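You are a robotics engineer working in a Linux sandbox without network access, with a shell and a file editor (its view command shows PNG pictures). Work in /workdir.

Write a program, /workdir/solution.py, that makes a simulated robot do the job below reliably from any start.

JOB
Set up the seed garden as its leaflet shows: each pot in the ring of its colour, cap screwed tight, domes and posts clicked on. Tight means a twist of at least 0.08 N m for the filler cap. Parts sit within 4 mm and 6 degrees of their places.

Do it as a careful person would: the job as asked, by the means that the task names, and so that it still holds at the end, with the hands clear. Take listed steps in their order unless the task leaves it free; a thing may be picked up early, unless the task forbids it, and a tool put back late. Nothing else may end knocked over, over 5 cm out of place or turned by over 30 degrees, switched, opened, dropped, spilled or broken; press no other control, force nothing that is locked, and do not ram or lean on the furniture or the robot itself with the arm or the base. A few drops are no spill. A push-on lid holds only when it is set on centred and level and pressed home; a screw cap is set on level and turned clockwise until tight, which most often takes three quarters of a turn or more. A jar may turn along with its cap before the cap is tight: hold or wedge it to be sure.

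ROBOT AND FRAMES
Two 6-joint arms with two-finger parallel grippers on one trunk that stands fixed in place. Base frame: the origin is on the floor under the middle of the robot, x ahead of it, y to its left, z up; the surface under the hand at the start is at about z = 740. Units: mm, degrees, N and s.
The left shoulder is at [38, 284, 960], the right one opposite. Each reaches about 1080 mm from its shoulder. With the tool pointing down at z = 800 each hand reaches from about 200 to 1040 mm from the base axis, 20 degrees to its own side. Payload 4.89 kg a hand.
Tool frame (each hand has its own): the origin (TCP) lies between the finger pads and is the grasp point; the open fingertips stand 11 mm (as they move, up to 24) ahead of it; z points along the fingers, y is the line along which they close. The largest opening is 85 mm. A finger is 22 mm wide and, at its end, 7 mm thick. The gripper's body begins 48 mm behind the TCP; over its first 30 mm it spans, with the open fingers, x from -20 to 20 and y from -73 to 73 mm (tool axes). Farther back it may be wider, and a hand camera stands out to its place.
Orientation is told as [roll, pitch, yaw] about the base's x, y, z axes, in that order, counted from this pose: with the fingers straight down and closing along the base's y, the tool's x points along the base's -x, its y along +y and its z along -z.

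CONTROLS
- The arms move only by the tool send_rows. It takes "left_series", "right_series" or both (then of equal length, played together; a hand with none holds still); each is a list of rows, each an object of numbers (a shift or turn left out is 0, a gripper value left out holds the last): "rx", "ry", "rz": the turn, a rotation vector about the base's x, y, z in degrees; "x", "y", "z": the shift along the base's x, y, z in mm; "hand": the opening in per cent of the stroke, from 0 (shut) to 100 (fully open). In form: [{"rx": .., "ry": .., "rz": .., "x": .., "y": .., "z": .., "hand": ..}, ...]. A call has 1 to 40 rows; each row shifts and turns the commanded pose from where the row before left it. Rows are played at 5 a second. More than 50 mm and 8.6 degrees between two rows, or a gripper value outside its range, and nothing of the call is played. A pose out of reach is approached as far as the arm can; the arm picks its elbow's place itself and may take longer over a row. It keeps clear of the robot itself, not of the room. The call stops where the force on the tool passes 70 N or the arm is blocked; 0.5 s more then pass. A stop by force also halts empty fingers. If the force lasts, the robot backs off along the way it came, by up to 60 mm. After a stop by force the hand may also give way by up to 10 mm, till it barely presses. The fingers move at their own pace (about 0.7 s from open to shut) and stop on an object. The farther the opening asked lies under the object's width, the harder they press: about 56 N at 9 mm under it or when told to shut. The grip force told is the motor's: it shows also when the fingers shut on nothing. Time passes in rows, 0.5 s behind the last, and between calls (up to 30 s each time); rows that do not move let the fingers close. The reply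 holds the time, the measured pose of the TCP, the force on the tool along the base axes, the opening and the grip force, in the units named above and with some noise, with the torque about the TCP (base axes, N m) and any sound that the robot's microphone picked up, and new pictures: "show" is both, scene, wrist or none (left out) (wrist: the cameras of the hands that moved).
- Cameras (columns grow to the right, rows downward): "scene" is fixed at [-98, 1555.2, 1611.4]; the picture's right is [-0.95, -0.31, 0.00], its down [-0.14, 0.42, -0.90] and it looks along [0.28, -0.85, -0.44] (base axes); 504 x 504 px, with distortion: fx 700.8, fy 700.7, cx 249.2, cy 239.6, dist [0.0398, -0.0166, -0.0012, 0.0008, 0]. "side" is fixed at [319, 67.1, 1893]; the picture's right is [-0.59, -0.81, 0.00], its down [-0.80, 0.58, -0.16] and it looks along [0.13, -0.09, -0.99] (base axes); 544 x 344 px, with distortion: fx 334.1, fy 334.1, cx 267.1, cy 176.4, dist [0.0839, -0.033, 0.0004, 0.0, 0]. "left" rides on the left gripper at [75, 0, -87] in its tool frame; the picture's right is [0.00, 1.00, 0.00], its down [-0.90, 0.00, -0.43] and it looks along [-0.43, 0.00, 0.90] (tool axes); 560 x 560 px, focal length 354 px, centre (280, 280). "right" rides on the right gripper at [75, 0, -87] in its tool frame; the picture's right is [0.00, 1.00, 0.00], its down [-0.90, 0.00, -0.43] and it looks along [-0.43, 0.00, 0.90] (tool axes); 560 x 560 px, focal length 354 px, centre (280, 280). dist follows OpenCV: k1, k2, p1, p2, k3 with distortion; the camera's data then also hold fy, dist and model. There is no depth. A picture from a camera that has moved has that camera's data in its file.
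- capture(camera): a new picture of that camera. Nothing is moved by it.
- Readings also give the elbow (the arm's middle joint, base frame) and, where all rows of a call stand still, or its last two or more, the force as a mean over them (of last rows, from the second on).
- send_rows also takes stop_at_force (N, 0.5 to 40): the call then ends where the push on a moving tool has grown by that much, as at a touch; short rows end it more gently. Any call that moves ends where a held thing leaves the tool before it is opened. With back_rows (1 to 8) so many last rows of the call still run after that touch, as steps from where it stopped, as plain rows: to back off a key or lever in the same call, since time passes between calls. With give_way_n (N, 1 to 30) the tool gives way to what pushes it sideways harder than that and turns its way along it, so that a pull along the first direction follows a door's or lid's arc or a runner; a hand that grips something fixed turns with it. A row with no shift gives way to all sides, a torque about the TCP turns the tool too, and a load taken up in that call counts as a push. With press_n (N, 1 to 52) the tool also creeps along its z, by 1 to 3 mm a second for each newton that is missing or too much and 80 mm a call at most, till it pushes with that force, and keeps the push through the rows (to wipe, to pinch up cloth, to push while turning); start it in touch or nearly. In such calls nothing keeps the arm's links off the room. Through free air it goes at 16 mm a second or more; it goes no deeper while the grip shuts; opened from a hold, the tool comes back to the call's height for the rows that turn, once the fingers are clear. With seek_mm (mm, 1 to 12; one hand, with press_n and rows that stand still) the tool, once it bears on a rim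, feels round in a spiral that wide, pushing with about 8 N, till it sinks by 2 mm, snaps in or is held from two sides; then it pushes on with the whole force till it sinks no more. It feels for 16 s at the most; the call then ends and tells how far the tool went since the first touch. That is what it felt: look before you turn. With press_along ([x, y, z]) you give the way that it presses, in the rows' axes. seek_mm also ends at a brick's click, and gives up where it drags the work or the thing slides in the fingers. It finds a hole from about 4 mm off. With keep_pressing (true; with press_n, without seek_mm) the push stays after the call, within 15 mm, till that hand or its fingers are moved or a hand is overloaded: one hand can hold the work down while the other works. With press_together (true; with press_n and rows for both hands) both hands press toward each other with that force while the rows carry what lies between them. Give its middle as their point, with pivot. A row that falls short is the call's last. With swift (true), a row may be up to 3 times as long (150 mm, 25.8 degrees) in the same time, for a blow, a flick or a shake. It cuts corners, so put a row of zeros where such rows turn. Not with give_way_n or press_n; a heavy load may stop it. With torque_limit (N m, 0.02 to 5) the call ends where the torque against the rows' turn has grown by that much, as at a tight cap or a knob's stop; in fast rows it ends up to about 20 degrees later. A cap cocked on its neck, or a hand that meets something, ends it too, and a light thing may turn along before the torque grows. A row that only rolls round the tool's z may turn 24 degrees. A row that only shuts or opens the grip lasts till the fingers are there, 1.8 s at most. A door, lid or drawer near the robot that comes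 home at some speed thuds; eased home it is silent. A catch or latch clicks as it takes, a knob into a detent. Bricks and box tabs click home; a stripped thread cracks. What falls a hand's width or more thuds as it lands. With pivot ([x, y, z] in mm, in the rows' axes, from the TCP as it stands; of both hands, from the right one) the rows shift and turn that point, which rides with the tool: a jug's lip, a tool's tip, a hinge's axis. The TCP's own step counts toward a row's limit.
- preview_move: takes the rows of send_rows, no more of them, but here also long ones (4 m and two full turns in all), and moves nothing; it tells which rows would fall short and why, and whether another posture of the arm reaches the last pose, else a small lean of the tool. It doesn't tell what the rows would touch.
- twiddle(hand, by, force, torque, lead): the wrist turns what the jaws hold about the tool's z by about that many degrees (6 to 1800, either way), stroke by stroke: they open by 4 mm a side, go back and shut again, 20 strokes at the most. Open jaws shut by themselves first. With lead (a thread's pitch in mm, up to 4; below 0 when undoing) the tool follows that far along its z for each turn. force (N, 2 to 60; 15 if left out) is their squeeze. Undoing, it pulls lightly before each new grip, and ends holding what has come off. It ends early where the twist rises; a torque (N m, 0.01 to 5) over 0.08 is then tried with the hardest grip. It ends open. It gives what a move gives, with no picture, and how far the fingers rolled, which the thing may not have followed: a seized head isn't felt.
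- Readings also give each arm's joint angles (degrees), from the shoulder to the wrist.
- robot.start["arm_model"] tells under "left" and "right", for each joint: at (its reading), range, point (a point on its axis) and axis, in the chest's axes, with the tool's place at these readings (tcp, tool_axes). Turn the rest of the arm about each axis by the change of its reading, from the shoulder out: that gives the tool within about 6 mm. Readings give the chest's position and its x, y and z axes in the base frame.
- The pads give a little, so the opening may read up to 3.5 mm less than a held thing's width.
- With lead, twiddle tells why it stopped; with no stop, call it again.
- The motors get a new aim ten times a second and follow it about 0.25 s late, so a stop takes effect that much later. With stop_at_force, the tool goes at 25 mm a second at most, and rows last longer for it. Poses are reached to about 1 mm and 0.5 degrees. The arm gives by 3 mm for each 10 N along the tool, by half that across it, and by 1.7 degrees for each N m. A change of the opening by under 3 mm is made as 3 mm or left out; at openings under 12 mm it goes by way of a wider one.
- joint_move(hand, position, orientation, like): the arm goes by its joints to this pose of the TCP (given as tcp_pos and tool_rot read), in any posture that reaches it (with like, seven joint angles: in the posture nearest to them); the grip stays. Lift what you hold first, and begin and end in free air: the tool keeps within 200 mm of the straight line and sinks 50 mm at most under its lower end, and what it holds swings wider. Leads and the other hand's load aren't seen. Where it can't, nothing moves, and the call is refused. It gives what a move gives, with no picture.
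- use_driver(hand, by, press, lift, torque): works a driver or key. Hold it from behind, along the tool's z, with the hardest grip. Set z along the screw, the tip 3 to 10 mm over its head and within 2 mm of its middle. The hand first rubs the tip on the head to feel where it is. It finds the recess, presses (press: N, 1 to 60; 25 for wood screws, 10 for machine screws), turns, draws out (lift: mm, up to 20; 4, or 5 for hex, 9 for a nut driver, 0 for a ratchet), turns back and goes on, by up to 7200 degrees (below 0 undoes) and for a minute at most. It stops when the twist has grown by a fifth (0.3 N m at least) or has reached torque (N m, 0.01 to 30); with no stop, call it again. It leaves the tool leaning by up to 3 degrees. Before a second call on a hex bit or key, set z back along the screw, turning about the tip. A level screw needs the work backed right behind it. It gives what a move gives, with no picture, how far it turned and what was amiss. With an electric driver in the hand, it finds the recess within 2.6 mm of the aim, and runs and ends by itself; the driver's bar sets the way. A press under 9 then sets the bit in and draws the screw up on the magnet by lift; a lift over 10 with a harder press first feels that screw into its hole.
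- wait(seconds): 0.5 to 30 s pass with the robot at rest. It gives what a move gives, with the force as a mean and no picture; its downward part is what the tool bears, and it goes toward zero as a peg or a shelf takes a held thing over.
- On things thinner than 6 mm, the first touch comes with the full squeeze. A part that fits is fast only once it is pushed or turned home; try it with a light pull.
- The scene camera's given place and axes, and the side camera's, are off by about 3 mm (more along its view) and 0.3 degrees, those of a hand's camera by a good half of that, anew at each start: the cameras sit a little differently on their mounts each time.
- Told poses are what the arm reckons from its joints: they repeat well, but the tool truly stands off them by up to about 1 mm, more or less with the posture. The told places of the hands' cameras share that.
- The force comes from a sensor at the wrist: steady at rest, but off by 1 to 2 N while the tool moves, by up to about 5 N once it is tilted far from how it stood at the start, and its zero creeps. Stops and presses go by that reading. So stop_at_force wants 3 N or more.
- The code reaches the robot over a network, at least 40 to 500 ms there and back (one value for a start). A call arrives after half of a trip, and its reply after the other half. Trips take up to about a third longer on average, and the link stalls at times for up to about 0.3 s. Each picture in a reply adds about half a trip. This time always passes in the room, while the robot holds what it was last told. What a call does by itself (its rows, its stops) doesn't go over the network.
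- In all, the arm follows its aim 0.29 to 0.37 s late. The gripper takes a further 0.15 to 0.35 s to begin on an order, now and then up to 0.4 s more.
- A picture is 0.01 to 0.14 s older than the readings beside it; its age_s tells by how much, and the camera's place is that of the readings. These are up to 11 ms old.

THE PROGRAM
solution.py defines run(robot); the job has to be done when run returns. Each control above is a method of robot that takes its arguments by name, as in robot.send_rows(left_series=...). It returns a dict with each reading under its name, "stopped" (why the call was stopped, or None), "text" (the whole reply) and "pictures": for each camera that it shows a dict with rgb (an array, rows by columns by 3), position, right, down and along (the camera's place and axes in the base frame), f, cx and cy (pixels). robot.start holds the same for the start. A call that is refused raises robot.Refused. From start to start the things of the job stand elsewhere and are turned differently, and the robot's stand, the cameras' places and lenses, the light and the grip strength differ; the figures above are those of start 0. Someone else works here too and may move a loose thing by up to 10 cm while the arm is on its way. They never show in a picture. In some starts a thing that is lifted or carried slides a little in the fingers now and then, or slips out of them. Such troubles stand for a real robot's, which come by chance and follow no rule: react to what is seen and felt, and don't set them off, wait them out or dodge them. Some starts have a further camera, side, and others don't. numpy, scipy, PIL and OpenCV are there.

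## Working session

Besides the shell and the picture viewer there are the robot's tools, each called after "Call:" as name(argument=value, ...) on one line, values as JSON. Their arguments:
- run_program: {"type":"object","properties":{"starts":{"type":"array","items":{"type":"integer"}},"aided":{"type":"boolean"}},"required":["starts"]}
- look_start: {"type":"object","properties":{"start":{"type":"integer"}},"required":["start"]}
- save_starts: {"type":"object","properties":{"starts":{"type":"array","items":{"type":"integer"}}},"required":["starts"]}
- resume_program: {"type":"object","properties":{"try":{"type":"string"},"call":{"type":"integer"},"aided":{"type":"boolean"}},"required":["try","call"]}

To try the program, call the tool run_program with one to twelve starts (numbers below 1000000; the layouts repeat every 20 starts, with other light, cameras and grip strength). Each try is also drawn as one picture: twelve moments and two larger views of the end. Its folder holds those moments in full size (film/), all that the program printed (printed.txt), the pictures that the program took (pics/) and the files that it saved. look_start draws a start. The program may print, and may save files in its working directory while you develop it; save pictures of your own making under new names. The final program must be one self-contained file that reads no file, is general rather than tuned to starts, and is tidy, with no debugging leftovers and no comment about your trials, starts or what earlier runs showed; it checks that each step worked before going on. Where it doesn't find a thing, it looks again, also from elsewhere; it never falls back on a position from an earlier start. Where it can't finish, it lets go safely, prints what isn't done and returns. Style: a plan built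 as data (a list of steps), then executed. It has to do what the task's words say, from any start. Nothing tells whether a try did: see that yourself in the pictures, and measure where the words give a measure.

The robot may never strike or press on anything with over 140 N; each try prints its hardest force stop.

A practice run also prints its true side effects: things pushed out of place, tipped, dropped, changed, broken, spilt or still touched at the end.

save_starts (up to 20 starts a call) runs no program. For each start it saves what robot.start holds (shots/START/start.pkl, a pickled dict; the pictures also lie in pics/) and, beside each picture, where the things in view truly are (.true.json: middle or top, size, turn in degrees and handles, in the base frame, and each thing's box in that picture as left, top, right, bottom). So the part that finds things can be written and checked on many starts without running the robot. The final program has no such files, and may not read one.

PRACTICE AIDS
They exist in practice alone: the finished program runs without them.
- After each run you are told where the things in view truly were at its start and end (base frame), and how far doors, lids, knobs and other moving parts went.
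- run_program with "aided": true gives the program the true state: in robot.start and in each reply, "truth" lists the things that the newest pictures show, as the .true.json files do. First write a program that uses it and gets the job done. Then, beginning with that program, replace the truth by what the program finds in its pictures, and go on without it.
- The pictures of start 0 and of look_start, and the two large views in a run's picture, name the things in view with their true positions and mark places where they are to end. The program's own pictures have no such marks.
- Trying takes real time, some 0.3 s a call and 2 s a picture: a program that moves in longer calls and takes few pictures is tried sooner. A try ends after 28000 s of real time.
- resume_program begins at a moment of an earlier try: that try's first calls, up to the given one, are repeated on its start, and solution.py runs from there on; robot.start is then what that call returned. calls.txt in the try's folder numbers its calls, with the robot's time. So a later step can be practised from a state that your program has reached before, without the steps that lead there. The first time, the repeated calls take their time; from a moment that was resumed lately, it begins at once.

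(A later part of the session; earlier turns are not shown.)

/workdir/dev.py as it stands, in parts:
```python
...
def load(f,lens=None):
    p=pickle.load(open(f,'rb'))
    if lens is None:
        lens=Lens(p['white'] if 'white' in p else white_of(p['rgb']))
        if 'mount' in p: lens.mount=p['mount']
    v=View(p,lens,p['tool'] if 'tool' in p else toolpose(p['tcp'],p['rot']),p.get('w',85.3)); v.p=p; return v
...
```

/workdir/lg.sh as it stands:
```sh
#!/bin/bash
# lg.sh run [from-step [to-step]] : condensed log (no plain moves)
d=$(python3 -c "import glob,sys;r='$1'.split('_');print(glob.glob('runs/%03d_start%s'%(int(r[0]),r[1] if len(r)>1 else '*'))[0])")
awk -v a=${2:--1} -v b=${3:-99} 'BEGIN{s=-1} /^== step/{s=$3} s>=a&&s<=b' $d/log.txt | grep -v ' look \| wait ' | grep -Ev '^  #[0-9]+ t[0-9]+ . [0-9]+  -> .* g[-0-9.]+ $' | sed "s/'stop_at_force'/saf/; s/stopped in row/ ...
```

```bash
cd /workdir && sed -n 331,600p src/p1_vision.py; cat src/hooks.py; cat build.py
```

```text
    def tool(self, reading):
        return moved_to(self.skew @ reading, origin(reading) + [0, 0, self.lift])


class View:
    """A picture of a hand's camera, with the hand's pose and opening at that time."""

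    def __init__(self, picture, rig, reading, opening):
        self.rig, self.reading, self.opening = rig, reading, opening
        self.focal, self.middle = picture["f"], np.array([picture["cx"], picture["cy"]]) - 0.5
        balanced = np.minimum(picture["rgb"] * (rig.white.max() / rig.white / 255), 1)
        self.rgb = cv2.GaussianBlur(balanced.astype(np.float32), (0, 0), 0.7)
        self.maps = {}

    @property
    def pose(self):
        return self.rig.tool(self.reading) @ self.rig.mount

    def project(self, points):
        local = carry(inverse(self.pose), points)
        return self.focal * local[..., :2] / np.maximum(local[..., 2:], 1.0) + self.middle

    def project_edges(self, points, tangents, outs):
        """The pixels of edge points, and the edges' outward normals in the picture."""
        pixels = self.project(points)
        normals = unit(self.project(points + 0.05 * tangents) - pixels)[..., ::-1] * [1, -1]
        outward = np.sum(normals * (self.project(points + 0.05 * outs) - pixels), axis=-1, keepdims=True)
        return pixels, np.where(outward < 0, -normals, normals)

    @cached_property
    def free(self):
        """One where the picture shows the room, zero on its border and round the gripper."""
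        mask = np.zeros(self.rgb.shape[:2], np.uint8)
        mask[2:-2, 2:-2] = 1
        for box in gripper(self.opening):
            if isinstance(box, Box):
                corners = [(x, y, z) for x in box.x for y in box.y for z in box.z]
                hull = cv2.convexHull(self.project(carry(self.rig.tool(self.reading), corners)).astype(np.int32))
                cv2.fillConvexPoly(mask, hull, 0)
        return cv2.erode(mask, np.ones((9, 9), np.uint8)).astype(np.float32)

    def map(self, cue, blur=0.0):
        """How much each pixel is of a colour; for the other cues its brightness, or all its channels."""
        if (cue, blur) not in self.maps:
            if blur:
                image = cv2.GaussianBlur(self.map(cue), (0, 0), blur).reshape(self.map(cue).shape)
            elif cue not in COLOURS:
                image = self.rgb if cue == "any" else self.rgb.mean(axis=2, keepdims=True)
            else:
                hue, saturation, value = cv2.split(cv2.cvtColor(self.rgb, cv2.COLOR_RGB2HSV))
                middle, tolerance, s_low, s_high, v_low, v_high = COLOURS[cue]
                glare = np.clip((value - 0.82) / 0.15, 0, 1)    # it shifts hues and washes them out
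                tolerance, s_low = tolerance + 10 * glare, s_low * (1 - 0.4 * glare)
                margins = [(tolerance - np.abs((hue - middle + 180) % 360 - 180)) / 4,
                           (saturation - s_low) / (0.3 * s_low), (s_high - saturation) / 0.1,
                           (value - v_low) / 0.06, (v_high - value) / 0.1]
                image = np.clip(0.5 + np.min(margins, axis=0), 0, 1).astype(np.float32)
            self.maps[cue, blur] = image
        return self.maps[cue, blur]

    def agreement(self, pixels, normals, cues, reach, blur=0.0):
        """How well the two sides of each edge point bear out its cue, from -1 to 1.

        The edge points run along the first axis."""
        result = np.zeros(pixels.shape[:-1])
        for cue in set(cues):
            chosen = cues == cue
            inside, outside = (read(self.map(cue, blur), pixels[chosen] + side * reach * normals[chosen])
                               for side in (-1, 1))
            step = inside - outside
            if cue not in COLOURS:
                step = {"light": step, "dark": -step, "any": np.abs(step)}[cue].max(axis=-1)
                step = step / np.minimum(0.02 + 0.08 * (inside + outside).mean(axis=-1), 0.12)
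            result[chosen] = np.clip(step, -1, 1)
        return result

    def find_edges(self, pixels, normals, cues, reach):
        """For each edge point the offset along its normal to the likeliest edge, and that edge's quality."""
        offsets = np.arange(-reach - 1, reach + 1.01, 0.5)
        line = pixels[:, None] + offsets[:, None] * normals[:, None]
        sideways = normals[:, None, ::-1] * [1, -1]
        profile = sum(read(self.rgb, line + step * sideways) for step in (-1, 0, 1)) / 3
        slope = np.linalg.norm(profile[:, 2:] - profile[:, :-2], axis=2)
        before, here, after = slope[:, :-2], slope[:, 1:-1], slope[:, 2:]
        offsets, line = offsets[2:-2], line[:, 2:-2]
        quality = np.clip(2 * self.agreement(line, np.broadcast_to(normals[:, None], line.shape), cues, 2.0), 0, 1)
        quality *= np.clip(here / 0.02 - 0.5, 0, 1) * ((here >= before) & (here > after))
        best = np.argmax(quality * np.sqrt(here) * np.exp(-(offsets / reach) ** 2), axis=1)
        pick = np.arange(len(best)), best
        fine = 0.25 * (before - after)[pick] / np.minimum((before - 2 * here + after)[pick], -1e-6)
        inside, outside = (np.clip((read(self.rgb, line[pick] + side * normals).min(axis=1) - 0.93) / 0.06, 0, 1)
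                           for side in (-3, 3))   # overexposed white spreads over its edge
        return offsets[best] + np.clip(fine, -0.25, 0.25) + 0.55 * (outside - inside), quality[pick]


# ---------------------------------------------------------------------------- finding and measuring

def visible_outline(shape, pose, view, others):
    """The edge points, in the base frame, that neither the thing itself nor anything else hides."""
    eye = origin(view.pose)
    points, tangents, outs, cues = shape.outline(carry(inverse(pose), eye))
    points, tangents, outs = carry(pose, points), tangents @ pose[:3, :3].T, outs @ pose[:3, :3].T
    steps = np.r_[2.5:100:2.5, 100:length(eye - origin(pose)):5]
    rays = points[:, None] + steps[:, None] * unit(eye - points)[:, None]
    seen = read(view.free, view.project(points)) > 0.99
    seen &= Thing(shape, pose).gap(rays).min(axis=1) > -0.6
    for other in others:
        if length((origin(other.pose) - origin(pose))[:2]) < shape.radius + other.shape.radius + 160:
            seen[seen] &= other.gap(rays[seen]).min(axis=1, initial=1) > -0.3
    return points[seen], tangents[seen], outs[seen], cues[seen]


def rate(shape, pose, views, others=()):
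    """The share of the visible outline that the pictures bear out.

    Little outline earns little, and so does a thing of the wrong colour."""
    found, coloured = [], []
    for view in views:
        points, tangents, outs, cues = visible_outline(shape, pose, view, others)
        middle = view.project(carry(pose, [0, 0, 0.85 * shape.height]) + square(9, 3))
        showing = read(view.free, middle)
        if shape.tint and showing @ read(view.map(shape.tint), middle) < 0.35 * showing.sum():
            return 0.0
        pixels, normals = view.project_edges(points, tangents, outs)
        offsets, quality = view.find_edges(pixels, normals, cues, 2.5)
        found.extend(quality * np.exp(-(offsets / 1.3) ** 4))
        for colour in COLOURS.keys() & set(cues):
            coloured.extend(read(view.map(colour), (pixels - 2 * normals)[cues == colour]))
    share = sum(found) / max(len(found), 20 if shape.round else 70)
    return float(min(share, 0.25 + np.mean(coloured)) if len(coloured) > 10 else share)


def match(shape, pose, view, others, reach):
    """The visible edge points, their normals in the picture, and the offsets and qualities of the edges found."""
    points, tangents, outs, cues = visible_outline(shape, pose, view, others)
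    pixels, normals = view.project_edges(points, tangents, outs)
    return points, normals, *view.find_edges(pixels, normals, cues, reach)


def robust_step(rows, misses, weights, prior, reach):
    """The step in some unknowns that best explains the misses, heedless of outliers.

    The unknowns are counted in their own likely sizes, and stand at prior now."""
    step = np.zeros(len(prior))
    for tolerance in np.geomspace(reach, max(reach / 5, 0.45), 6):
        weight = weights / (1 + ((misses - rows @ step) / tolerance) ** 2) ** 1.5
        stiffness = rows.T @ (weight[:, None] * rows) + np.eye(len(prior))
        step = np.linalg.solve(stiffness, rows.T @ (weight * misses) - prior)
    return step


def fit(shape, pose, views, slack, others=(), frame=None, reaches=(5, 4, 3, 2, 2)):
    """Moves a shape from its guessed pose onto the edges in the pictures.

    slack: how far it may shift and turn along and about the axes of frame (by default the base's
    axes at the shape's origin)."""
    frame = shift(*origin(pose)) if frame is None else frame
    guess, change = pose, np.zeros(6)
    for reach in reaches:
        evidence = []
        for view in views:
            points, normals, offsets, quality = match(shape, pose, view, others, reach)
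            local = carry(inverse(view.pose), points)
            push = np.c_[normals, -np.sum(normals * local[:, :2], axis=1) / local[:, 2]] * view.focal / local[:, 2:]
            push = push @ view.pose[:3, :3].T @ frame[:3, :3]
            twist = np.radians(np.cross(carry(inverse(frame), points), push))
            evidence.append((np.c_[push, twist] * slack, offsets, quality))
        change += robust_step(*map(np.concatenate, zip(*evidence)), change, reach)
        pose = frame @ shift(*(change * slack)[:3]) @ turn(*(change * slack)[3:]) @ inverse(frame) @ guess
    return Thing(shape, pose, rate(shape, pose, views, others))


def fit_rig(shape, pose, views, others):
    """Fits the camera's mount and the arm's skew to pictures of a level thing from several sides.

    Gives the thing's pose, and its score in the picture that bears it out least."""
    rig, mount, skew = views[0].rig, views[0].rig.mount, views[0].rig.skew
    slack = np.r_[8, 8, 8, 3, 3, 3, 3, 0.3, 0.3, 0.3, 0.5, 0.5, np.full(3 * len(views), 0.4)]

    def assume(change):
        """Sets the rig accordingly; gives the thing's pose for each picture, as the readings err a little."""
        place, spin, offset, tilt, lean, errors = np.split(change * slack, [3, 4, 7, 10, 12])
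        rig.mount, rig.skew = mount @ shift(*offset) @ turn(*tilt), turn(*lean) @ skew
        return [shift(*place + error) @ pose @ turn(z=spin[0]) for error in errors.reshape(-1, 3)]

    def across(change):
        """Where the matched points come to lie in the pictures, measured along their normals."""
        return np.concatenate([np.sum(view.project(carry(seen, own)) * normal, axis=1)
                               for view, seen, own, normal in zip(views, assume(change), owns, normals)])

    change = np.zeros(len(slack))
    for reach in (10, 8, 6, 4, 3, 2, 2):
        poses = assume(change)
        points, normals, offsets, quality = zip(*(match(shape, seen, view, others, reach)
                                                  for seen, view in zip(poses, views)))
        owns = [carry(inverse(seen), matched) for seen, matched in zip(poses, points)]
        rows = np.array([across(change + nudge) - across(change) for nudge in 0.01 * np.eye(len(slack))]).T / 0.01
        change += robust_step(rows, np.concatenate(offsets), np.concatenate(quality), change, reach)
    poses = assume(change)
    score = min(rate(shape, seen, [view], others) for seen, view in zip(poses, views))
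    return Thing(shape, np.mean(poses, axis=0), score)


def rough_scores(shape, pose, shifts, view, step):
    """How well the picture suits the shape at pose plus each of the shifts, to within step."""
    eye = origin(view.pose)
    points, tangents, outs, cues = shape.outline(carry(inverse(pose), eye))
    if not shape.round:
        points, tangents, outs, cues = points[::3], tangents[::3], outs[::3], cues[::3]
    axes, points = pose[:3, :3].T, carry(pose, points)
    _, normals = view.project_edges(points, tangents @ axes, outs @ axes)
    pixels = view.project(points[:, None] + shifts)
    reach = max(1.5, round(0.7 * step * view.focal / length(eye - origin(pose))))
    agreement = view.agreement(pixels, np.broadcast_to(normals[:, None], pixels.shape), cues, reach, reach / 2)
    weights = np.where(cues == "any", 0.6, 1.0)
    return weights @ (np.maximum(agreement, -0.3) * read(view.free, pixels)) / weights.sum()


def square(half, step):
    ticks = np.arange(-half, half + 1e-6, step)
    return np.stack([*np.meshgrid(ticks, ticks), np.zeros((len(ticks),) * 2)], axis=-1).reshape(-1, 3)


LEVEL_SLACK = (8, 8, 0.7, 0, 0, 4)


def search(shape, view, centre, half, others=(), attitude=np.eye(4), turns=(0,), most=6):
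    """Things of this shape with their origin at centre's height and within half of it, the best first.

    They are looked for in the attitude turned about the vertical by each of turns."""
    step, tile = (2.5, 20) if shape.round else (9, 72)
    tile = min(tile, step * np.ceil(half / step))
    tiles = int(np.ceil((half - tile) / (2 * tile)))
    shifts, seeds = square(tile, step), []
    colours = [cue for cue in [shape.tint] + [edge.cue for edge in shape.edges] if cue in COLOURS]
    for place in centre + square(2 * tile * tiles, 2 * tile):
        around = view.project(place + square(tile + shape.radius, step) + [0, 0, 0.9 * shape.height * attitude[2, 2]])
        showing = read(view.free, around) * (read(view.map(colours[0], 2), around) if colours else 1)
        if showing.max() > 0.3:
            for angle in turns:
                pose = shift(*place) @ turn(z=angle) @ attitude
                scores = rough_scores(shape, pose, shifts, view, step)
                seeds.append((scores.max(), shift(*shifts[scores.argmax()]) @ pose))
    tried, found = [], []
    for _, pose in sorted(seeds, key=lambda seed: -seed[0]):
        if len(tried) < most and all(length(origin(pose) - origin(other)) > 12
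                                     or length(turn_between(pose, other)) > 20 for other in tried):
            tried.append(pose)
            if len(turns) > 1:
                shifts = square(step, step / 3)
                options = [moved_to(turn(z=angle) @ pose, origin(pose)) for angle in np.linspace(-4, 4, 9)]
                scores = np.array([rough_scores(shape, option, shifts, view, 3) for option in options])
                best = np.unravel_index(scores.argmax(), scores.shape)
                pose = shift(*shifts[best[1]]) @ options[best[0]]
            found.append(fit(shape, pose, [view], LEVEL_SLACK, others, reaches=(4, 3, 2, 2)))
    return sorted(found, key=lambda thing: -thing.score)


# ============================================================ DEV HOOKS (not in the final program)
import pickle as _pk, time as _tm, base64 as _b64, traceback as _tb, re as _re
_LOG = open("log.txt", "w"); _S = {"n": 0, "views": [], "fits": [], "depth": 0, "t0": _tm.time(), "truth": {}, "step": -1}
def _log(*a): print(*a, file=_LOG, flush=True)
def _f(v, d=1): return "[" + " ".join(f"{x:.{d}f}" for x in v) + "]"
def lean(T): return float(np.degrees(np.arccos(np.clip(T[2, 2], -1, 1))))
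def _p(T): return f"{_f(origin(T))} h{heading(T):.1f} l{lean(T):.1f}"
_KNOWN = _re.compile(r"^(time_s|left_|right_|chest|picture|left joints allow|right joints allow)")
class _Robot:
    def __init__(s, r): s.r = r; s.start = r.start; s.Refused = r.Refused
    def __getattr__(s, name):
        fn = getattr(s.r, name)
        def call(**k):
            try: r = fn(**k)
            except Exception as e: _log("   !!", name, repr(e)[:300]); raise
            _S["n"] += 1
            if r.get("truth"): _S["last_truth"] = r["truth"]
            if name == "capture": return r
            side = k.get("hand") or ("left" if "left_series" in k else "right" if "right_series" in k else _S.get("side", "left")); _S["side"] = side
            rows = k.get(side + "_series", []); opts = {a: b for a, b in k.items() if "series" not in a and a != "hand"}
            if side + "_tcp_pos" not in r: _log(f"  #{_S['n']} {name} {r['text'][:300]}"); return r
            extra = " | ".join(l for l in r["text"].split("\n") if l.strip() and not _KNOWN.match(l))
            extra = extra.replace("; the commanded pose now lies on the row's line, as far along as the tool got", "").replace("the force on the tool changed by as much as was asked", "TOUCH")
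            hand = [round(x["hand"] * .853, 1) for x in rows if "hand" in x][:1]
            _log(f"  #{_S['n']} t{r['time_s']:.0f} {side[0]} {name if name != 'send_rows' else len(rows)} {opts or ''}{hand or ''} -> {_f(r[side+'_tcp_pos'])} {_f(r[side+'_tool_rot'])} "
                 f"F{_f(r.get(side+'_mean force', r[side+'_force']))} T{_f(r[side+'_wrist_torque'],3)} w{r[side+'_grip_width']} g{r[side+'_grasp_force']} {extra}")
            return r
        return call
_SH = {**{k: v for k, v in list(globals().items()) if isinstance(v, Shape)}, **{f"{k}[{c}]": s for k, v in list(globals().items()) if isinstance(v, dict) for c, s in v.items() if isinstance(s, Shape)}}
def _sn(shape): return next(k for k, v in _SH.items() if v.edges is shape.edges)
_look0 = Arm.look
def _look(self):
    v = _look0(self); v.n = _S["n"]; v.side = self.side
    _S["views"].append(dict(n=v.n, side=self.side, tool=v.reading, w=v.opening, rig=dict(vars(v.rig)), f=v.focal, mid=v.middle,
        parts=[(_sn(p.shape), p.pose.copy(), getattr(p, "name", "")) for p in _S["bench"].others()], load=self.load and self.load.name, truth=_S.get("last_truth"), step=_S["step"]))
    _log(f"  #{v.n} look {self.side}")
    return v
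Arm.look = _look
_fit0, _search0, _me0, _ml0 = fit, search, Bench.measure, Bench.measure_load
def _rec(tag, t, pose, views, frame=None, more=""):
    ns = [v.n for v in views]; d = origin(t.pose) - origin(pose)
    if frame is not None: d = d @ frame[:3, :3]
    _log(f"     {tag} {ns} {t.score:.2f} {_p(t.pose)} d{_f(d)} {more}"); _S["fits"].append((ns, _sn(t.shape), t.pose, t.score, dict(vars(views[0].rig))))
def _deep(fn, *a, **k):
    _S["depth"] += 1
    try: return fn(*a, **k)
    finally: _S["depth"] -= 1
def fit(shape, pose, views, slack, others=(), *a, **k):
    t = _fit0(shape, pose, views, slack, others, *a, **k)
    if not _S["depth"]: _rec("fit " + shape.name, t, pose, views)
    return t
_fr0 = fit_rig
def fit_rig(shape, pose, views, others):
    m0 = views[0].rig.mount; t = _fr0(shape, pose, views, others); m = inverse(m0) @ views[0].rig.mount
    _rec("rig", t, pose, views, more="mount " + _f(origin(m),2) + _f(turn_between(np.eye(4), m),2) + " skew " + _f(turn_between(np.eye(4), views[0].rig.skew),2) + _tr(_S["bench"].parts["deck"], pose=t.pose))
    return t
def _me(self, part, views, pose, *a, **k):
    import sys
    t = _deep(_me0, self, part, views, pose, *a, **k); who = sys._getframe(1).f_code.co_name
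    if who != "check_neighbours" or t.score < part.kind.sure: _rec(f"{who} {part.name}", t, pose, views, more=_tr(part, pose=t.pose))
    return t
def _tr(part, frame=None, pose=None):
    """truth minus estimate"""
    T = _S.get("last_truth"); pose = part.pose if pose is None else pose
    if not T: return ""
    key = {"float": "float", "deck": "deck", "tank": "tank", "cap": "cap", "lamp": "bar"}.get(part.name.split()[0], part.name if "pot" in part.name else part.name.split()[0]).replace(" pot", " net pot")
    C = [t for t in T if key in t["name"]]
    if not C: return ""
    h = {"deck": 29, "float": 80, "sponge": 66}.get(key, part.shape.height); c = carry(pose, [0, 0, h / 2]); t = min(C, key=lambda t: length(np.array(t["centre"]) - c)); d = np.array(t["centre"]) - c
    return f" TRUE{_f(d, 0)} tilt{t['tilt']}"
def _ml(self, arm, view):
    part, before = arm.load, arm.load.pose
    try: _deep(_ml0, self, arm, view)
    finally:
        t = Thing(part.shape, part.pose, rate(part.shape, part.pose, [view])); G = arm.in_hand @ DOWN
        _rec("load " + part.name, t, before, [view], arm.tool, f"in hand {_f(origin(G))} {_f(turn_between(np.eye(4), G))}" + _tr(part, arm.tool))
Bench.measure, Bench.measure_load = _me, _ml
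def search(shape, view, centre, *a, **k):
    t0 = _tm.time(); f = _deep(_search0, shape, view, centre, *a, **k)
    if f and f[0].score > 0.45 or _S["step"] >= 0: _log(f"     search {shape.name} #{view.n} z{centre[2]:.0f} {_tm.time()-t0:.1f}s " + "; ".join(f"{t.score:.2f} {_f(origin(t.pose),0)}" for t in f[:5 if _S["step"] < 0 else 2]))
    for t in f[:4]:
        if t.score > 0.4: _S["fits"].append(([view.n], _sn(shape), t.pose, t.score, dict(vars(view.rig))))
    return f
_M0 = Mishap.__init__
def _mi(self, *a): _M0(self, *a); _log("  MISHAP", *a)
Mishap.__init__ = _mi
def _dump(b):
    return dict(parts=[{**vars(p), "shape": _sn(p.shape), "kind": None} for p in b.parts.values()], racks=[r.pose for r in b.racks], level=b.level, working=b.working and b.working.side,
        arms={s: dict(aim=a.aim, rig=dict(vars(a.rig)), calibrated=a.calibrated) for s, a in b.arms.items()}, n=_S["n"])
_co0, _B0, _sv0, _run0 = carry_out, Bench.__init__, Bench.survey, run
def _Bi(self, robot):
    if _RESUME:
        robot.start = dict(robot.start); robot.start["pictures"] = {s: {"position": [0, 0, 0], "right": [1, 0, 0], "down": [0, 1, 0], "along": [0, 0, 1]} for s in ("left", "right")}
    _B0(self, robot); _S["bench"] = self
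Bench.__init__ = _Bi
def _sv(self, *a):
    if not _RESUME or _S.get("resumed"): return _sv0(self, *a)
    st = _pk.loads(_b64.b64decode(_RESUME)); _S["n"] = st["n"]; _S["first"] = st["step"]; _S["resumed"] = True
    for d in st["parts"]:
        p = Part(d["name"], KIT.get(d["name"]) or Kind(LUG, 0.4), d["pose"]); vars(p).update({**d, "kind": p.kind, "shape": _SH[d["shape"]]}); self.parts[p.name] = p
    self.racks = [Thing(RACK, p) for p in st["racks"]]
    self.level = st["level"]; self.working = self.arms.get(st["working"])
    for s, d in st["arms"].items():
        a = self.arms[s]; a.aim, a.calibrated, a.rig = d["aim"], d["calibrated"], Rig(**d["rig"])
Bench.survey = _sv
class _Stop(BaseException): pass
def carry_out(bench, step):
    i = next(i for i, s in enumerate(PLAN) if s is step)
    if i < _S.get("first", 0): return
    if i != _S["step"]:
        bench.robot.wait(seconds=0.5) if _SNAP else None
        _S["step"] = i; _pk.dump(dict(_dump(bench), step=i), open(f"state{i}.pkl", "wb"))
    if i > _LAST: raise _Stop
    _log(f"== step {i} {step.part} -> {step.onto[0]}  (call {_S['n']}, real {_tm.time()-_S['t0']:.0f}s)")
    return _co0(bench, step)
def run(robot):
    try: _run0(_Robot(robot))
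    except _Stop: pass
    except Exception: _log(_tb.format_exc()); print(_tb.format_exc()[-150:])
    finally:
        _log(f"== end real {_tm.time()-_S['t0']:.0f}s"); _pk.dump({k: _S[k] for k in ("views", "fits")}, open("views.pkl", "wb"))
"""build.py final | dev [last=N] [resume=runs/X:step]"""
import sys,base64,pickle,glob
src=''.join(open(f).read() for f in sorted(glob.glob('/workdir/src/p[0-9]_*.py')))
o=dict(a.split('=') for a in sys.argv[2:])
if sys.argv[1]!='final':
    res=''
    if 'resume' in o:
        d,i=o['resume'].split(':'); b=open(f'{d}/state{i}.pkl','rb').read(); res=base64.b64encode(b).decode(); print('resume at call',pickle.loads(b)['n'])
    src+=f"\n_RESUME={res!r}\n_LAST={o.get('last',99)}\n_SNAP={o.get('snap',1)}\n"+open('/workdir/src/hooks.py').read()
    if 'extra' in o: src+=open(o['extra']).read()
open('/workdir/solution.py','w').write(src); compile(src,'s','exec')
```

```bash
cd /workdir && W=220 ./lg.sh 023_start12 | tail -60 | cut -c1-260; ls runs | tail -8; python3 - <<'E'
import pickle,glob
d=pickle.load(open('/workdir/shots/12/start.pkl','rb'))
import json
print(d['arm_model'])
E
```

```text
021_start3
021_start4
021_start6
022_start12
023_start12
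023_start7
023_start8
023_start9
{'left': {'at': [6.51, 7.72, 0.0, 91.2, 99.31, 89.62, 6.34], 'range': [[-170.0, 170.0], [-95.0, 112.0], [0.0, 0.0], [2.0, 164.0], [-66.0, 273.0], [-170.0, 170.0], [-175.0, 175.0]], 'point': [[60.0, 420.0, 0.0], [44.3, 282.9, 0.0], [44.3, 282.9, 0.0], [116.0, 406.6, 421.1], [500.7, 362.6, 360.3], [486.3, 236.5, 360.3], [586.3, 224.4, 261.0]], 'axis': [[0.0, 0.0, -1.0], [0.1134, 0.9935, 0.0], [0.0, 0.0, 0.0], [0.1134, 0.9935, 0.0], [-0.1134, -0.9935, 0.0], [0.9935, -0.1134, 0.0068], [-0.006, 0.0074, 1.0]], 'slides': [False, False, False, False, False, False, False], 'tcp': [587.1, 223.3, 119.0], 'tool_axes': [[-1.0, 0.0031, -0.006], [0.0031, 1.0, -0.0074], [0.006, -0.0074, -1.0]]}, 'right': {'at': [-0.93, -1.13, 0.0, 105.79, 104.75, 89.97, -1.0], 'range': [[-170.0, 170.0], [-95.0, 112.0], [0.0, 0.0], [2.0, 164.0], [-66.0, 273.0], [-170.0, 170.0], [-175.0, 175.0]], 'point': [[60.0, -420.0, 0.0], [62.2, -282.0, 0.0], [62.2, -282.0, 0.0], [51.8, -412.9, 424.9], [430.9, -419.0, 325.7], [433.0, -292.0, 325.7], [533.1, -293.6, 225.8]], 'axis': [[0.0, 0.0, 1.0], [0.0162, 0.9999, 0.0], [0.0, 0.0, 0.0], [0.0162, 0.9999, 0.0], [-0.0162, -0.9999, 0.0], [-0.9999, 0.0162, -0.0015], [0.0015, 0.0005, -1.0]], 'slides': [False, False, False, False, False, False, False], 'tcp': [533.4, -293.5, 83.8], 'tool_axes': [[-1.0, -0.0011, -0.0015], [-0.0011, 1.0, 0.0005], [0.0015, 0.0005, -1.0]]}}Traceback (most recent call last):
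  File "<string>", line 1, in <module>
    import glob,sys;r='023_start12'.split('_');print(glob.glob('runs/%03d_start%s'%(int(r[0]),r[1] if len(r)>1 else '*'))[0])
                                                     ~~~~~~~~~~~~~~~~~~~~~~~~~~~~~~~~~~~~~~~~~~~~~~~~~~~~~~~~~~~~~~~~~~~~^^^
IndexError: list index out of range
awk: cmd. line:1: fatal: cannot open file `/log.txt' for reading: No such file or directory
```

```bash
cd /workdir && python3 - <<'E'
import json,glob
for s in list(range(20))+[112]:
    fs=glob.glob(f'shots/{s}/pics/*scene*.true.json')+glob.glob(f'shots/{s}/*scene*.true.json')
    T=json.load(open(fs[0]))
    T=T if isinstance(T,list) else T.get('things',T)
    t=[x for x in T if 'tank' in x['name']]
    print(s,[ (x['name'],x.get('centre'),x.get('turn')) for x in t])
E
```

```text
0 [('garden tank', [525.0, 91.0, 787.0], None)]
1 [('garden tank', [485.0, 52.0, 787.0], None)]
2 [('garden tank', [486.0, 29.0, 787.0], None)]
3 [('garden tank', [520.0, 144.0, 787.0], None)]
4 [('garden tank', [514.0, 44.0, 787.0], None)]
5 [('garden tank', [499.0, 81.0, 787.0], None)]
6 [('garden tank', [481.0, 58.0, 787.0], None)]
7 [('garden tank', [507.0, 47.0, 787.0], None)]
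8 [('garden tank', [502.0, 54.0, 787.0], None)]
9 [('garden tank', [534.0, 143.0, 787.0], None)]
10 [('garden tank', [490.0, 93.0, 787.0], None)]
11 [('garden tank', [504.0, 79.0, 787.0], None)]
12 [('garden tank', [726.0, 69.0, 787.0], None)]
13 [('garden tank', [516.0, 2.0, 787.0], None)]
14 [('garden tank', [533.0, 29.0, 787.0], None)]
15 [('garden tank', [511.0, 42.0, 787.0], None)]
16 [('garden tank', [471.0, 50.0, 787.0], None)]
17 [('garden tank', [488.0, 20.0, 787.0], None)]
18 [('garden tank', [526.0, 137.0, 787.0], None)]
19 [('garden tank', [480.0, 127.0, 787.0], None)]
112 [('garden tank', [726.0, 69.0, 787.0], None)]
```

```bash
cd /workdir && W=200 ./lg.sh 23_12 | tail -70 | cut -c1-230; python3 - <<'E'
import json,glob
for s in [12]:
    fs=glob.glob(f'/workdir/shots/{s}/pics/*scene*.true.json')
    T=json.load(open(fs[0]))
    T=T if isinstance(T,list) else T.get('things',T)
    for x in T: print(x['name'],x.get('centre'))
E
```

```text
  #35 t125 l 9 {saf: 6} -> [763.0 135.1 877.5] [-0.2 -0.8 -1.5] F[0.4 -0.3 -0.2] T[0.050 0.050 0.000] w9.7 g53.6 
     load float [36] 0.87 [762.3 135.1 807.0] h-1.5 l0.2 d[0.5 0.0 -1.0] in hand [1.2 -0.2 70.5] [-0.1 0.5 0.0] TRUE[-0 -1 -1] tilt0
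  #38 t130 l 13 {saf: 5} -> [763.1 134.8 843.5] [-0.3 -0.9 -1.5] F[-0.9 -0.3 0.6] T[0.020 0.020 0.000] w9.7 g53.9 row 13: TOUCH
  #39 t132 l 3 [20.0] -> [763.1 134.8 843.6] [-0.3 -0.9 -1.5] F[-0.5 -0.1 -0.2] T[0.030 -0.080 0.000] w20.4 g0.0 
     sits float [43, 41] 0.85 [762.9 134.3 772.5] h-91.5 l0.0 d[0.8 -0.3 0.4]  TRUE[0 -0 -1] tilt0
     sits float [43] 0.85 [763.0 134.2 772.1] h-91.5 l0.0 d[0.9 -0.5 0.0]  TRUE[0 -0 -0] tilt0
== step 1 deck -> tank  (call 44, real 202s)
  #45 t142 l 13 [32.0] -> [677.1 446.5 906.0] [0.0 -0.5 -1.6] F[0.5 0.1 -1.3] T[0.020 -0.050 0.000] w32.3 g0.0 
     follow deck [46] 1.00 [675.9 416.0 749.8] h-1.6 l0.0 d[0.1 0.1 0.0]  TRUE[0 -1 1] tilt0
  #48 t148 l 18 {saf: 6} -> [677.0 446.8 823.7] [-0.5 -0.6 -1.6] F[0.2 -0.4 -0.4] T[0.060 0.020 -0.020] w32.3 g0.1 
     follow deck [46, 49] 0.98 [675.9 415.9 749.8] h-1.6 l0.0 d[-0.1 -0.1 0.0]  TRUE[0 -1 1] tilt0
  #50 t152 l 11 {saf: 6} -> [677.4 446.7 787.3] [-0.5 -0.6 -1.6] F[-0.5 -0.3 -0.1] T[0.060 -0.070 0.000] w32.3 g0.1 
  #51 t154 l 3 [0.0] -> [677.4 446.7 787.3] [-0.5 -0.7 -1.6] F[-0.4 -0.2 -0.1] T[0.010 -0.280 -0.050] w12.0 g53.7 
     follow tank [53] 0.83 [726.0 68.7 749.8] h-91.6 l0.0 d[-0.4 -0.8 0.0]  TRUE[0 0 -0] tilt0
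     load deck [53] 0.94 [745.4 -20.0 996.9] h-1.4 l0.3 d[0.0 0.5 -0.5] in hand [0.9 -30.3 37.1] [-0.1 0.3 -0.2] TRUE[-0 -1 1] tilt0
     load deck [55] 0.90 [724.9 68.6 875.3] h-91.5 l0.8 d[0.0 0.1 -0.2] in hand [0.9 -30.2 36.9] [0.0 0.2 -0.3] TRUE[-0 -1 0] tilt0
  #58 t174 l 25 {saf: 5} -> [756.4 66.6 855.5] [0.1 -0.7 -92.1] F[0.0 0.6 -0.1] T[-0.190 0.020 0.010] w12.0 g53.9 row 25: TOUCH
  #59 t175 l 3 [22.0] -> [756.4 66.6 855.5] [0.1 -0.7 -92.1] F[0.2 -0.3 -0.4] T[0.060 -0.020 0.010] w22.0 g0.0 
     sits deck [63, 61] 0.93 [725.5 68.0 818.6] h-91.9 l0.0 d[-0.5 -0.7 0.6]  TRUE[1 -1 -0] tilt0
     sits deck [63] 0.98 [725.1 67.5 818.0] h-91.8 l0.0 d[-0.9 -1.2 0.0]  TRUE[1 -1 0] tilt0
== step 2 cap -> deck  (call 64, real 256s)
  #65 t187 l 14 [54.0] -> [572.5 302.0 947.5] [0.4 -0.4 -0.1] F[0.4 -0.3 -0.4] T[0.090 0.070 -0.010] w54.0 g0.0 
     follow cap [66] 0.92 [566.9 301.5 749.8] h0.0 l0.0 d[-5.2 -0.5 0.0]  TRUE[1 1 0] tilt0
  #68 t196 l 30 {saf: 6} -> [567.8 301.6 805.7] [-0.1 -0.4 -0.1] F[0.1 0.2 -0.9] T[-0.020 0.010 -0.010] w54.0 g0.1 
     follow cap [66, 69] 0.90 [566.9 301.3 749.8] h0.0 l0.0 d[0.0 -0.2 0.0]  TRUE[1 1 0] tilt0
  #70 t199 l 10 {saf: 6} -> [567.4 301.7 774.6] [-0.1 -0.4 -0.1] F[-0.3 -0.4 0.2] T[0.070 -0.050 -0.010] w54.0 g0.0 
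  #71 t201 l 3 [22.0] -> [567.4 301.7 774.7] [-0.1 -0.4 -0.1] F[-0.2 -0.1 0.3] T[0.060 -0.040 0.000] w34.0 g53.8 
     follow deck [73] 0.97 [726.3 68.0 818.0] h-91.9 l0.0 d[1.3 0.5 0.0]  TRUE[-0 -1 0] tilt0
     load cap [73] 0.64 [786.9 31.9 901.7] h43.2 l0.2 d[-0.3 0.2 -0.0] in hand [0.2 -0.3 24.8] [0.3 0.0 -0.0] TRUE[-1 -1 1] tilt0
  #75 t210 l 3 {saf: 6} -> [758.1 1.0 886.0] [-0.2 -0.2 43.2] F[0.3 0.1 -0.4] T[-0.010 0.020 -0.020] w33.2 g49.7 
     load cap [76] 0.67 [758.1 0.9 861.0] h43.2 l0.2 d[-0.1 0.1 0.2] in hand [0.1 -0.3 25.0] [0.3 -0.0 0.0] TRUE[-1 -1 0] tilt0
  #78 t215 l 12 {saf: 5} -> [758.6 1.4 858.5] [-0.3 -0.2 43.2] F[-0.5 0.8 1.2] T[0.000 -0.080 -0.020] w33.2 g50.0 row 11: TOUCH
  #82 t226 l 31 {'press_n': 8, 'press_along': [0, 0, -1], 'torque_limit': 0.085} -> [758.4 0.7 857.2] [0.1 -0.3 -80.8] F[-2.8 1.4 8.7] T[0.160 -0.180 0.000] w33.2 g50.3 
  #83 t228 l 3 [44.0] -> [758.4 0.7 857.2] [0.2 -0.3 -80.8] F[0.1 -0.3 -0.4] T[0.050 0.010 -0.010] w44.4 g0.1 
  #88 t240 l 7 {saf: 6} -> [758.8 1.4 857.3] [-0.9 0.5 81.8] F[0.6 -0.5 -0.6] T[0.090 0.080 -0.010] w44.4 g0.0 
  #89 t242 l 3 [22.0] -> [758.9 1.4 857.3] [-0.9 0.5 82.3] F[0.6 0.1 -0.2] T[-0.010 0.100 -0.020] w34.0 g53.3 
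  #90 t251 l 40 {'press_n': 8, 'press_along': [0, 0, -1], 'torque_limit': 0.085} -> [759.1 0.5 856.0] [-0.5 0.2 -77.8] F[-1.6 -1.1 6.7] T[0.060 -0.110 0.010] w34.0 g54.0 
  #91 t254 l 3 [44.0] -> [759.0 0.5 856.0] [-0.4 0.2 -77.8] F[0.3 0.3 -0.8] T[-0.060 0.050 0.000] w43.5 g0.0 
  #96 t266 l 7 {saf: 6} -> [758.6 1.8 856.0] [-1.2 0.9 82.2] F[0.7 -0.3 -1.1] T[0.080 0.100 0.000] w43.5 g0.0 
  #97 t268 l 3 [22.0] -> [758.6 1.8 856.2] [-1.2 0.9 82.2] F[0.6 -0.3 -0.9] T[0.080 0.110 -0.010] w32.8 g53.2 
  #98 t277 l 40 {'press_n': 8, 'press_along': [0, 0, -1], 'torque_limit': 0.085} -> [760.5 0.5 854.7] [-0.9 0.7 -78.0] F[0.4 0.6 8.7] T[0.100 -0.180 0.000] w32.8 g52.7 
  #99 t279 l 3 [44.0] -> [760.4 0.5 854.7] [-0.8 0.7 -78.0] F[-0.1 -0.4 -0.1] T[0.050 -0.020 -0.010] w44.4 g0.0 
  #104 t291 l 7 {saf: 6} -> [757.2 3.4 854.9] [-1.9 1.5 82.0] F[0.2 -0.3 -0.7] T[0.050 0.000 -0.010] w44.4 g0.1 
  #105 t293 l 3 [22.0] -> [757.2 3.4 855.2] [-1.9 1.5 82.0] F[0.6 0.2 -0.2] T[0.000 0.020 -0.020] w34.0 g53.8 
  #106 t299 l 40 {'press_n': 8, 'press_along': [0, 0, -1], 'torque_limit': 0.085} -> [759.2 2.9 854.5] [-2.0 1.1 13.9] F[0.6 0.6 0.2] T[-0.030 0.010 -0.060] w33.6 g54.3 row 18: the torque grew by the 
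  #135 t332 l 3 [44.0] -> [759.7 2.4 854.3] [-1.7 1.2 3.3] F[-0.2 0.4 -0.6] T[-0.060 -0.070 0.010] w44.4 g0.0 
     follow deck [139] 0.94 [726.0 69.1 818.0] h-92.3 l0.0 d[-0.4 1.1 0.0]  TRUE[0 -0 0] tilt0
     sits cap [139, 137] 0.67 [757.5 1.9 829.3] h-91.9 l0.0 d[-0.7 1.0 -0.6]  TRUE[-0 -1 -0] tilt0
     sits cap [139] 0.67 [757.4 1.8 829.8] h-91.9 l0.0 d[-0.8 0.8 0.0]  TRUE[-0 -1 -1] tilt0
== step 3 orange pot -> deck  (call 140, real 635s)
  #146 t353 r 14  -> [766.6 48.9 1009.7] [6.9 4.9 33.7] F[0.2 -0.6 0.6] T[0.090 0.020 0.000] w85.3 g0.2 right hand out of reach, approached as far as the arm can: row 8 (row 8: joint 3 at its end (1 i
  #147 t354 r 7  -> [766.0 48.9 1009.1] [7.0 5.0 32.7] F[0.0 -0.7 0.8] T[0.090 -0.010 -0.010] w85.3 g0.0 right hand out of reach, approached as far as the arm can: row 1 (row 1: joint 3 at its end (1 
  #148 t355 r 7  -> [766.0 48.6 1007.4] [6.8 5.5 32.2] F[0.0 -0.6 0.3] T[0.110 -0.010 -0.010] w85.3 g0.0 right hand out of reach, approached as far as the arm can: row 1 (row 1: joint 3 at its end (1 
  MISHAP the right arm fell short of its goal
== step 3 orange pot -> deck  (call 148, real 651s)
  #153 t362 r 14  -> [766.9 49.5 1008.5] [7.2 5.0 33.0] F[0.1 -0.3 0.8] T[0.040 -0.020 -0.020] w85.3 g0.0 right hand out of reach, approached as far as the arm can: row 8 (row 8: joint 3 at its end (1
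  #154 t364 r 7  -> [766.4 49.3 1008.2] [6.9 5.2 32.3] F[0.2 -0.1 0.7] T[0.000 0.010 0.000] w85.3 g0.0 right hand out of reach, approached as far as the arm can: row 1 (row 1: joint 3 at its end (1 is
  #155 t365 r 7  -> [766.7 48.9 1007.7] [7.0 5.2 31.7] F[0.5 -0.4 0.9] T[0.050 0.030 0.030] w85.3 g0.1 right hand out of reach, approached as far as the arm can: row 1 (row 1: joint 3 at its end (1 is
  MISHAP the right arm fell short of its goal
== step 3 orange pot -> deck  (call 155, real 660s)
  #160 t372 r 14  -> [765.8 48.9 1009.9] [6.8 5.2 33.4] F[0.0 -0.5 0.7] T[0.070 -0.020 0.000] w85.3 g0.1 right hand out of reach, approached as far as the arm can: row 8 (row 8: joint 3 at its end (1 
  #161 t373 r 7  -> [765.6 48.7 1008.4] [6.9 5.3 33.0] F[0.3 -0.2 0.8] T[0.050 -0.010 0.000] w85.3 g0.0 right hand out of reach, approached as far as the arm can: row 1 (row 1: joint 3 at its end (1 i
  #162 t374 r 7  -> [765.6 48.8 1007.6] [6.9 5.3 32.0] F[0.1 -0.2 0.8] T[0.040 -0.020 0.000] w85.3 g0.0 right hand out of reach, approached as far as the arm can: row 1 (row 1: joint 3 at its end (1 i
  MISHAP the right arm fell short of its goal
== step 3 orange pot -> deck  (call 162, real 669s)
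  #167 t382 r 14  -> [766.7 49.3 1010.1] [7.1 5.0 33.2] F[-0.2 -1.1 0.4] T[0.170 -0.040 -0.030] w85.3 g0.1 right hand out of reach, approached as far as the arm can: row 8 (row 8: joint 3 at its end (
  #168 t383 r 7  -> [766.6 49.3 1008.6] [6.7 5.3 32.2] F[0.2 -0.6 0.3] T[0.100 0.020 0.000] w85.3 g0.0 right hand out of reach, approached as far as the arm can: row 1 (row 1: joint 3 at its end (1 is
  #169 t384 r 7  -> [766.4 49.5 1007.7] [6.7 5.4 31.7] F[0.0 0.3 1.0] T[-0.030 -0.050 0.000] w85.3 g0.0 right hand out of reach, approached as far as the arm can: row 1 (row 1: joint 3 at its end (1 i
  MISHAP the right arm fell short of its goal
== end real 682s
garden tank [726.0, 69.0, 787.0]
level float [788.0, 295.0, 790.0]
grow deck [676.0, 415.0, 765.0]
green net pot [697.0, -165.0, 780.0]
seed sponge [543.0, -231.0, 783.0]
purple net pot [545.0, -161.0, 780.0]
seed sponge [619.0, -233.0, 783.0]
yellow net pot [773.0, -168.0, 780.0]
seed sponge [695.0, -235.0, 783.0]
orange net pot [621.0, -163.0, 780.0]
seed sponge [771.0, -238.0, 783.0]
lamp bar [576.0, 73.0, 757.0]
filler cap [568.0, 302.0, 758.0]
sprouting dome [541.0, -301.0, 765.0]
sprouting dome [617.0, -303.0, 765.0]
sprouting dome [693.0, -305.0, 765.0]
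```

```bash
cd /workdir && cat > solution.py <<'E'
def run(robot):
    s=robot.start
    p=s['right_tcp_pos']
    for goal in ([600,-100,950],[767,49,1010],[800,150,1100]):
        r=robot.preview_move(right_series=[dict(x=goal[0]-p[0],y=goal[1]-p[1],z=goal[2]-p[2],rz=90)])
        print({k:v for k,v in r.items() if k!='pictures'})
E
```

```text
(no output)
```

Call:
run_program(starts=[12])

```text
start 12: the program ran to its end; ended at 1 s after 3 calls; force stops 0; side effects: none; picture: runs/024_start12/film.png
truly, at the start (base frame, mm): garden tank middle [726.0, 69.0, 787.0], turned -92.0 degrees; level float middle [788.0, 295.0, 790.0], turned -92.0 degrees; grow deck middle [676.0, 415.0, 765.0], turned -2.0 degrees; green net pot middle [697.0, -165.0, 780.0], turned -92.0 degrees; seed sponge middle [543.0, -231.0, 783.0], turned -92.0 degrees; purple net pot middle [545.0, -161.0, 780.0], turned -92.0 degrees; seed sponge middle [619.0, -233.0, 783.0], turned -92.0 degrees; yellow net pot middle [773.0, -168.0, 780.0], turned -92.0 degrees; seed sponge middle [695.0, -235.0, 783.0], turned -92.0 degrees; orange net pot middle [621.0, -163.0, 780.0], turned -92.0 degrees; seed sponge middle [771.0, -238.0, 783.0], turned -92.0 degrees; lamp bar middle [576.0, 73.0, 757.0], turned -92.0 degrees; filler cap middle [568.0, 302.0, 758.0], turned -92.0 degrees; sprouting dome middle [541.0, -301.0, 765.0], turned -92.0 degrees; sprouting dome middle [617.0, -303.0, 765.0], turned -92.0 degrees; sprouting dome middle [693.0, -305.0, 765.0], turned -92.0 degrees
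truly, at the end (base frame, mm): garden tank middle [726.0, 69.0, 787.0], turned -92.0 degrees; level float middle [788.0, 295.0, 790.0], turned -92.0 degrees; grow deck middle [676.0, 415.0, 765.0], turned -2.0 degrees; green net pot middle [697.0, -165.0, 780.0], turned -92.0 degrees; seed sponge middle [543.0, -231.0, 783.0], turned -92.0 degrees; purple net pot middle [545.0, -161.0, 780.0], turned -92.0 degrees; seed sponge middle [619.0, -233.0, 783.0], turned -92.0 degrees; yellow net pot middle [773.0, -168.0, 780.0], turned -92.0 degrees; seed sponge middle [695.0, -235.0, 783.0], turned -92.0 degrees; orange net pot middle [621.0, -163.0, 780.0], turned -92.0 degrees; seed sponge middle [771.0, -238.0, 783.0], turned -92.0 degrees; lamp bar middle [576.0, 73.0, 757.0], turned -92.0 degrees; filler cap middle [568.0, 302.0, 758.0], turned -92.0 degrees; sprouting dome middle [541.0, -301.0, 765.0], turned -92.0 degrees; sprouting dome middle [617.0, -303.0, 765.0], turned -92.0 degrees; sprouting dome middle [693.0, -305.0, 765.0], turned -92.0 degrees
{'stopped': None, 'text': 'every row is in reach', 'every row is in reach': ''}
{'stopped': None, 'text': 'every row is in reach', 'every row is in reach': ''}
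{'stopped': None, 'text': 'right hand would fall short: row 1 (row 1: joint 3 at its end (1 is at the shoulder); short by 103.0 mm and 17.0 degrees; no clear posture reaches the last pose from here)', 'right hand would fall short': 'row 1 (row 1: joint 3 at its end (1 is at the shoulder); short by 103.0 mm and 17.0 degrees; no clear posture reaches the last pose from here)'}
```

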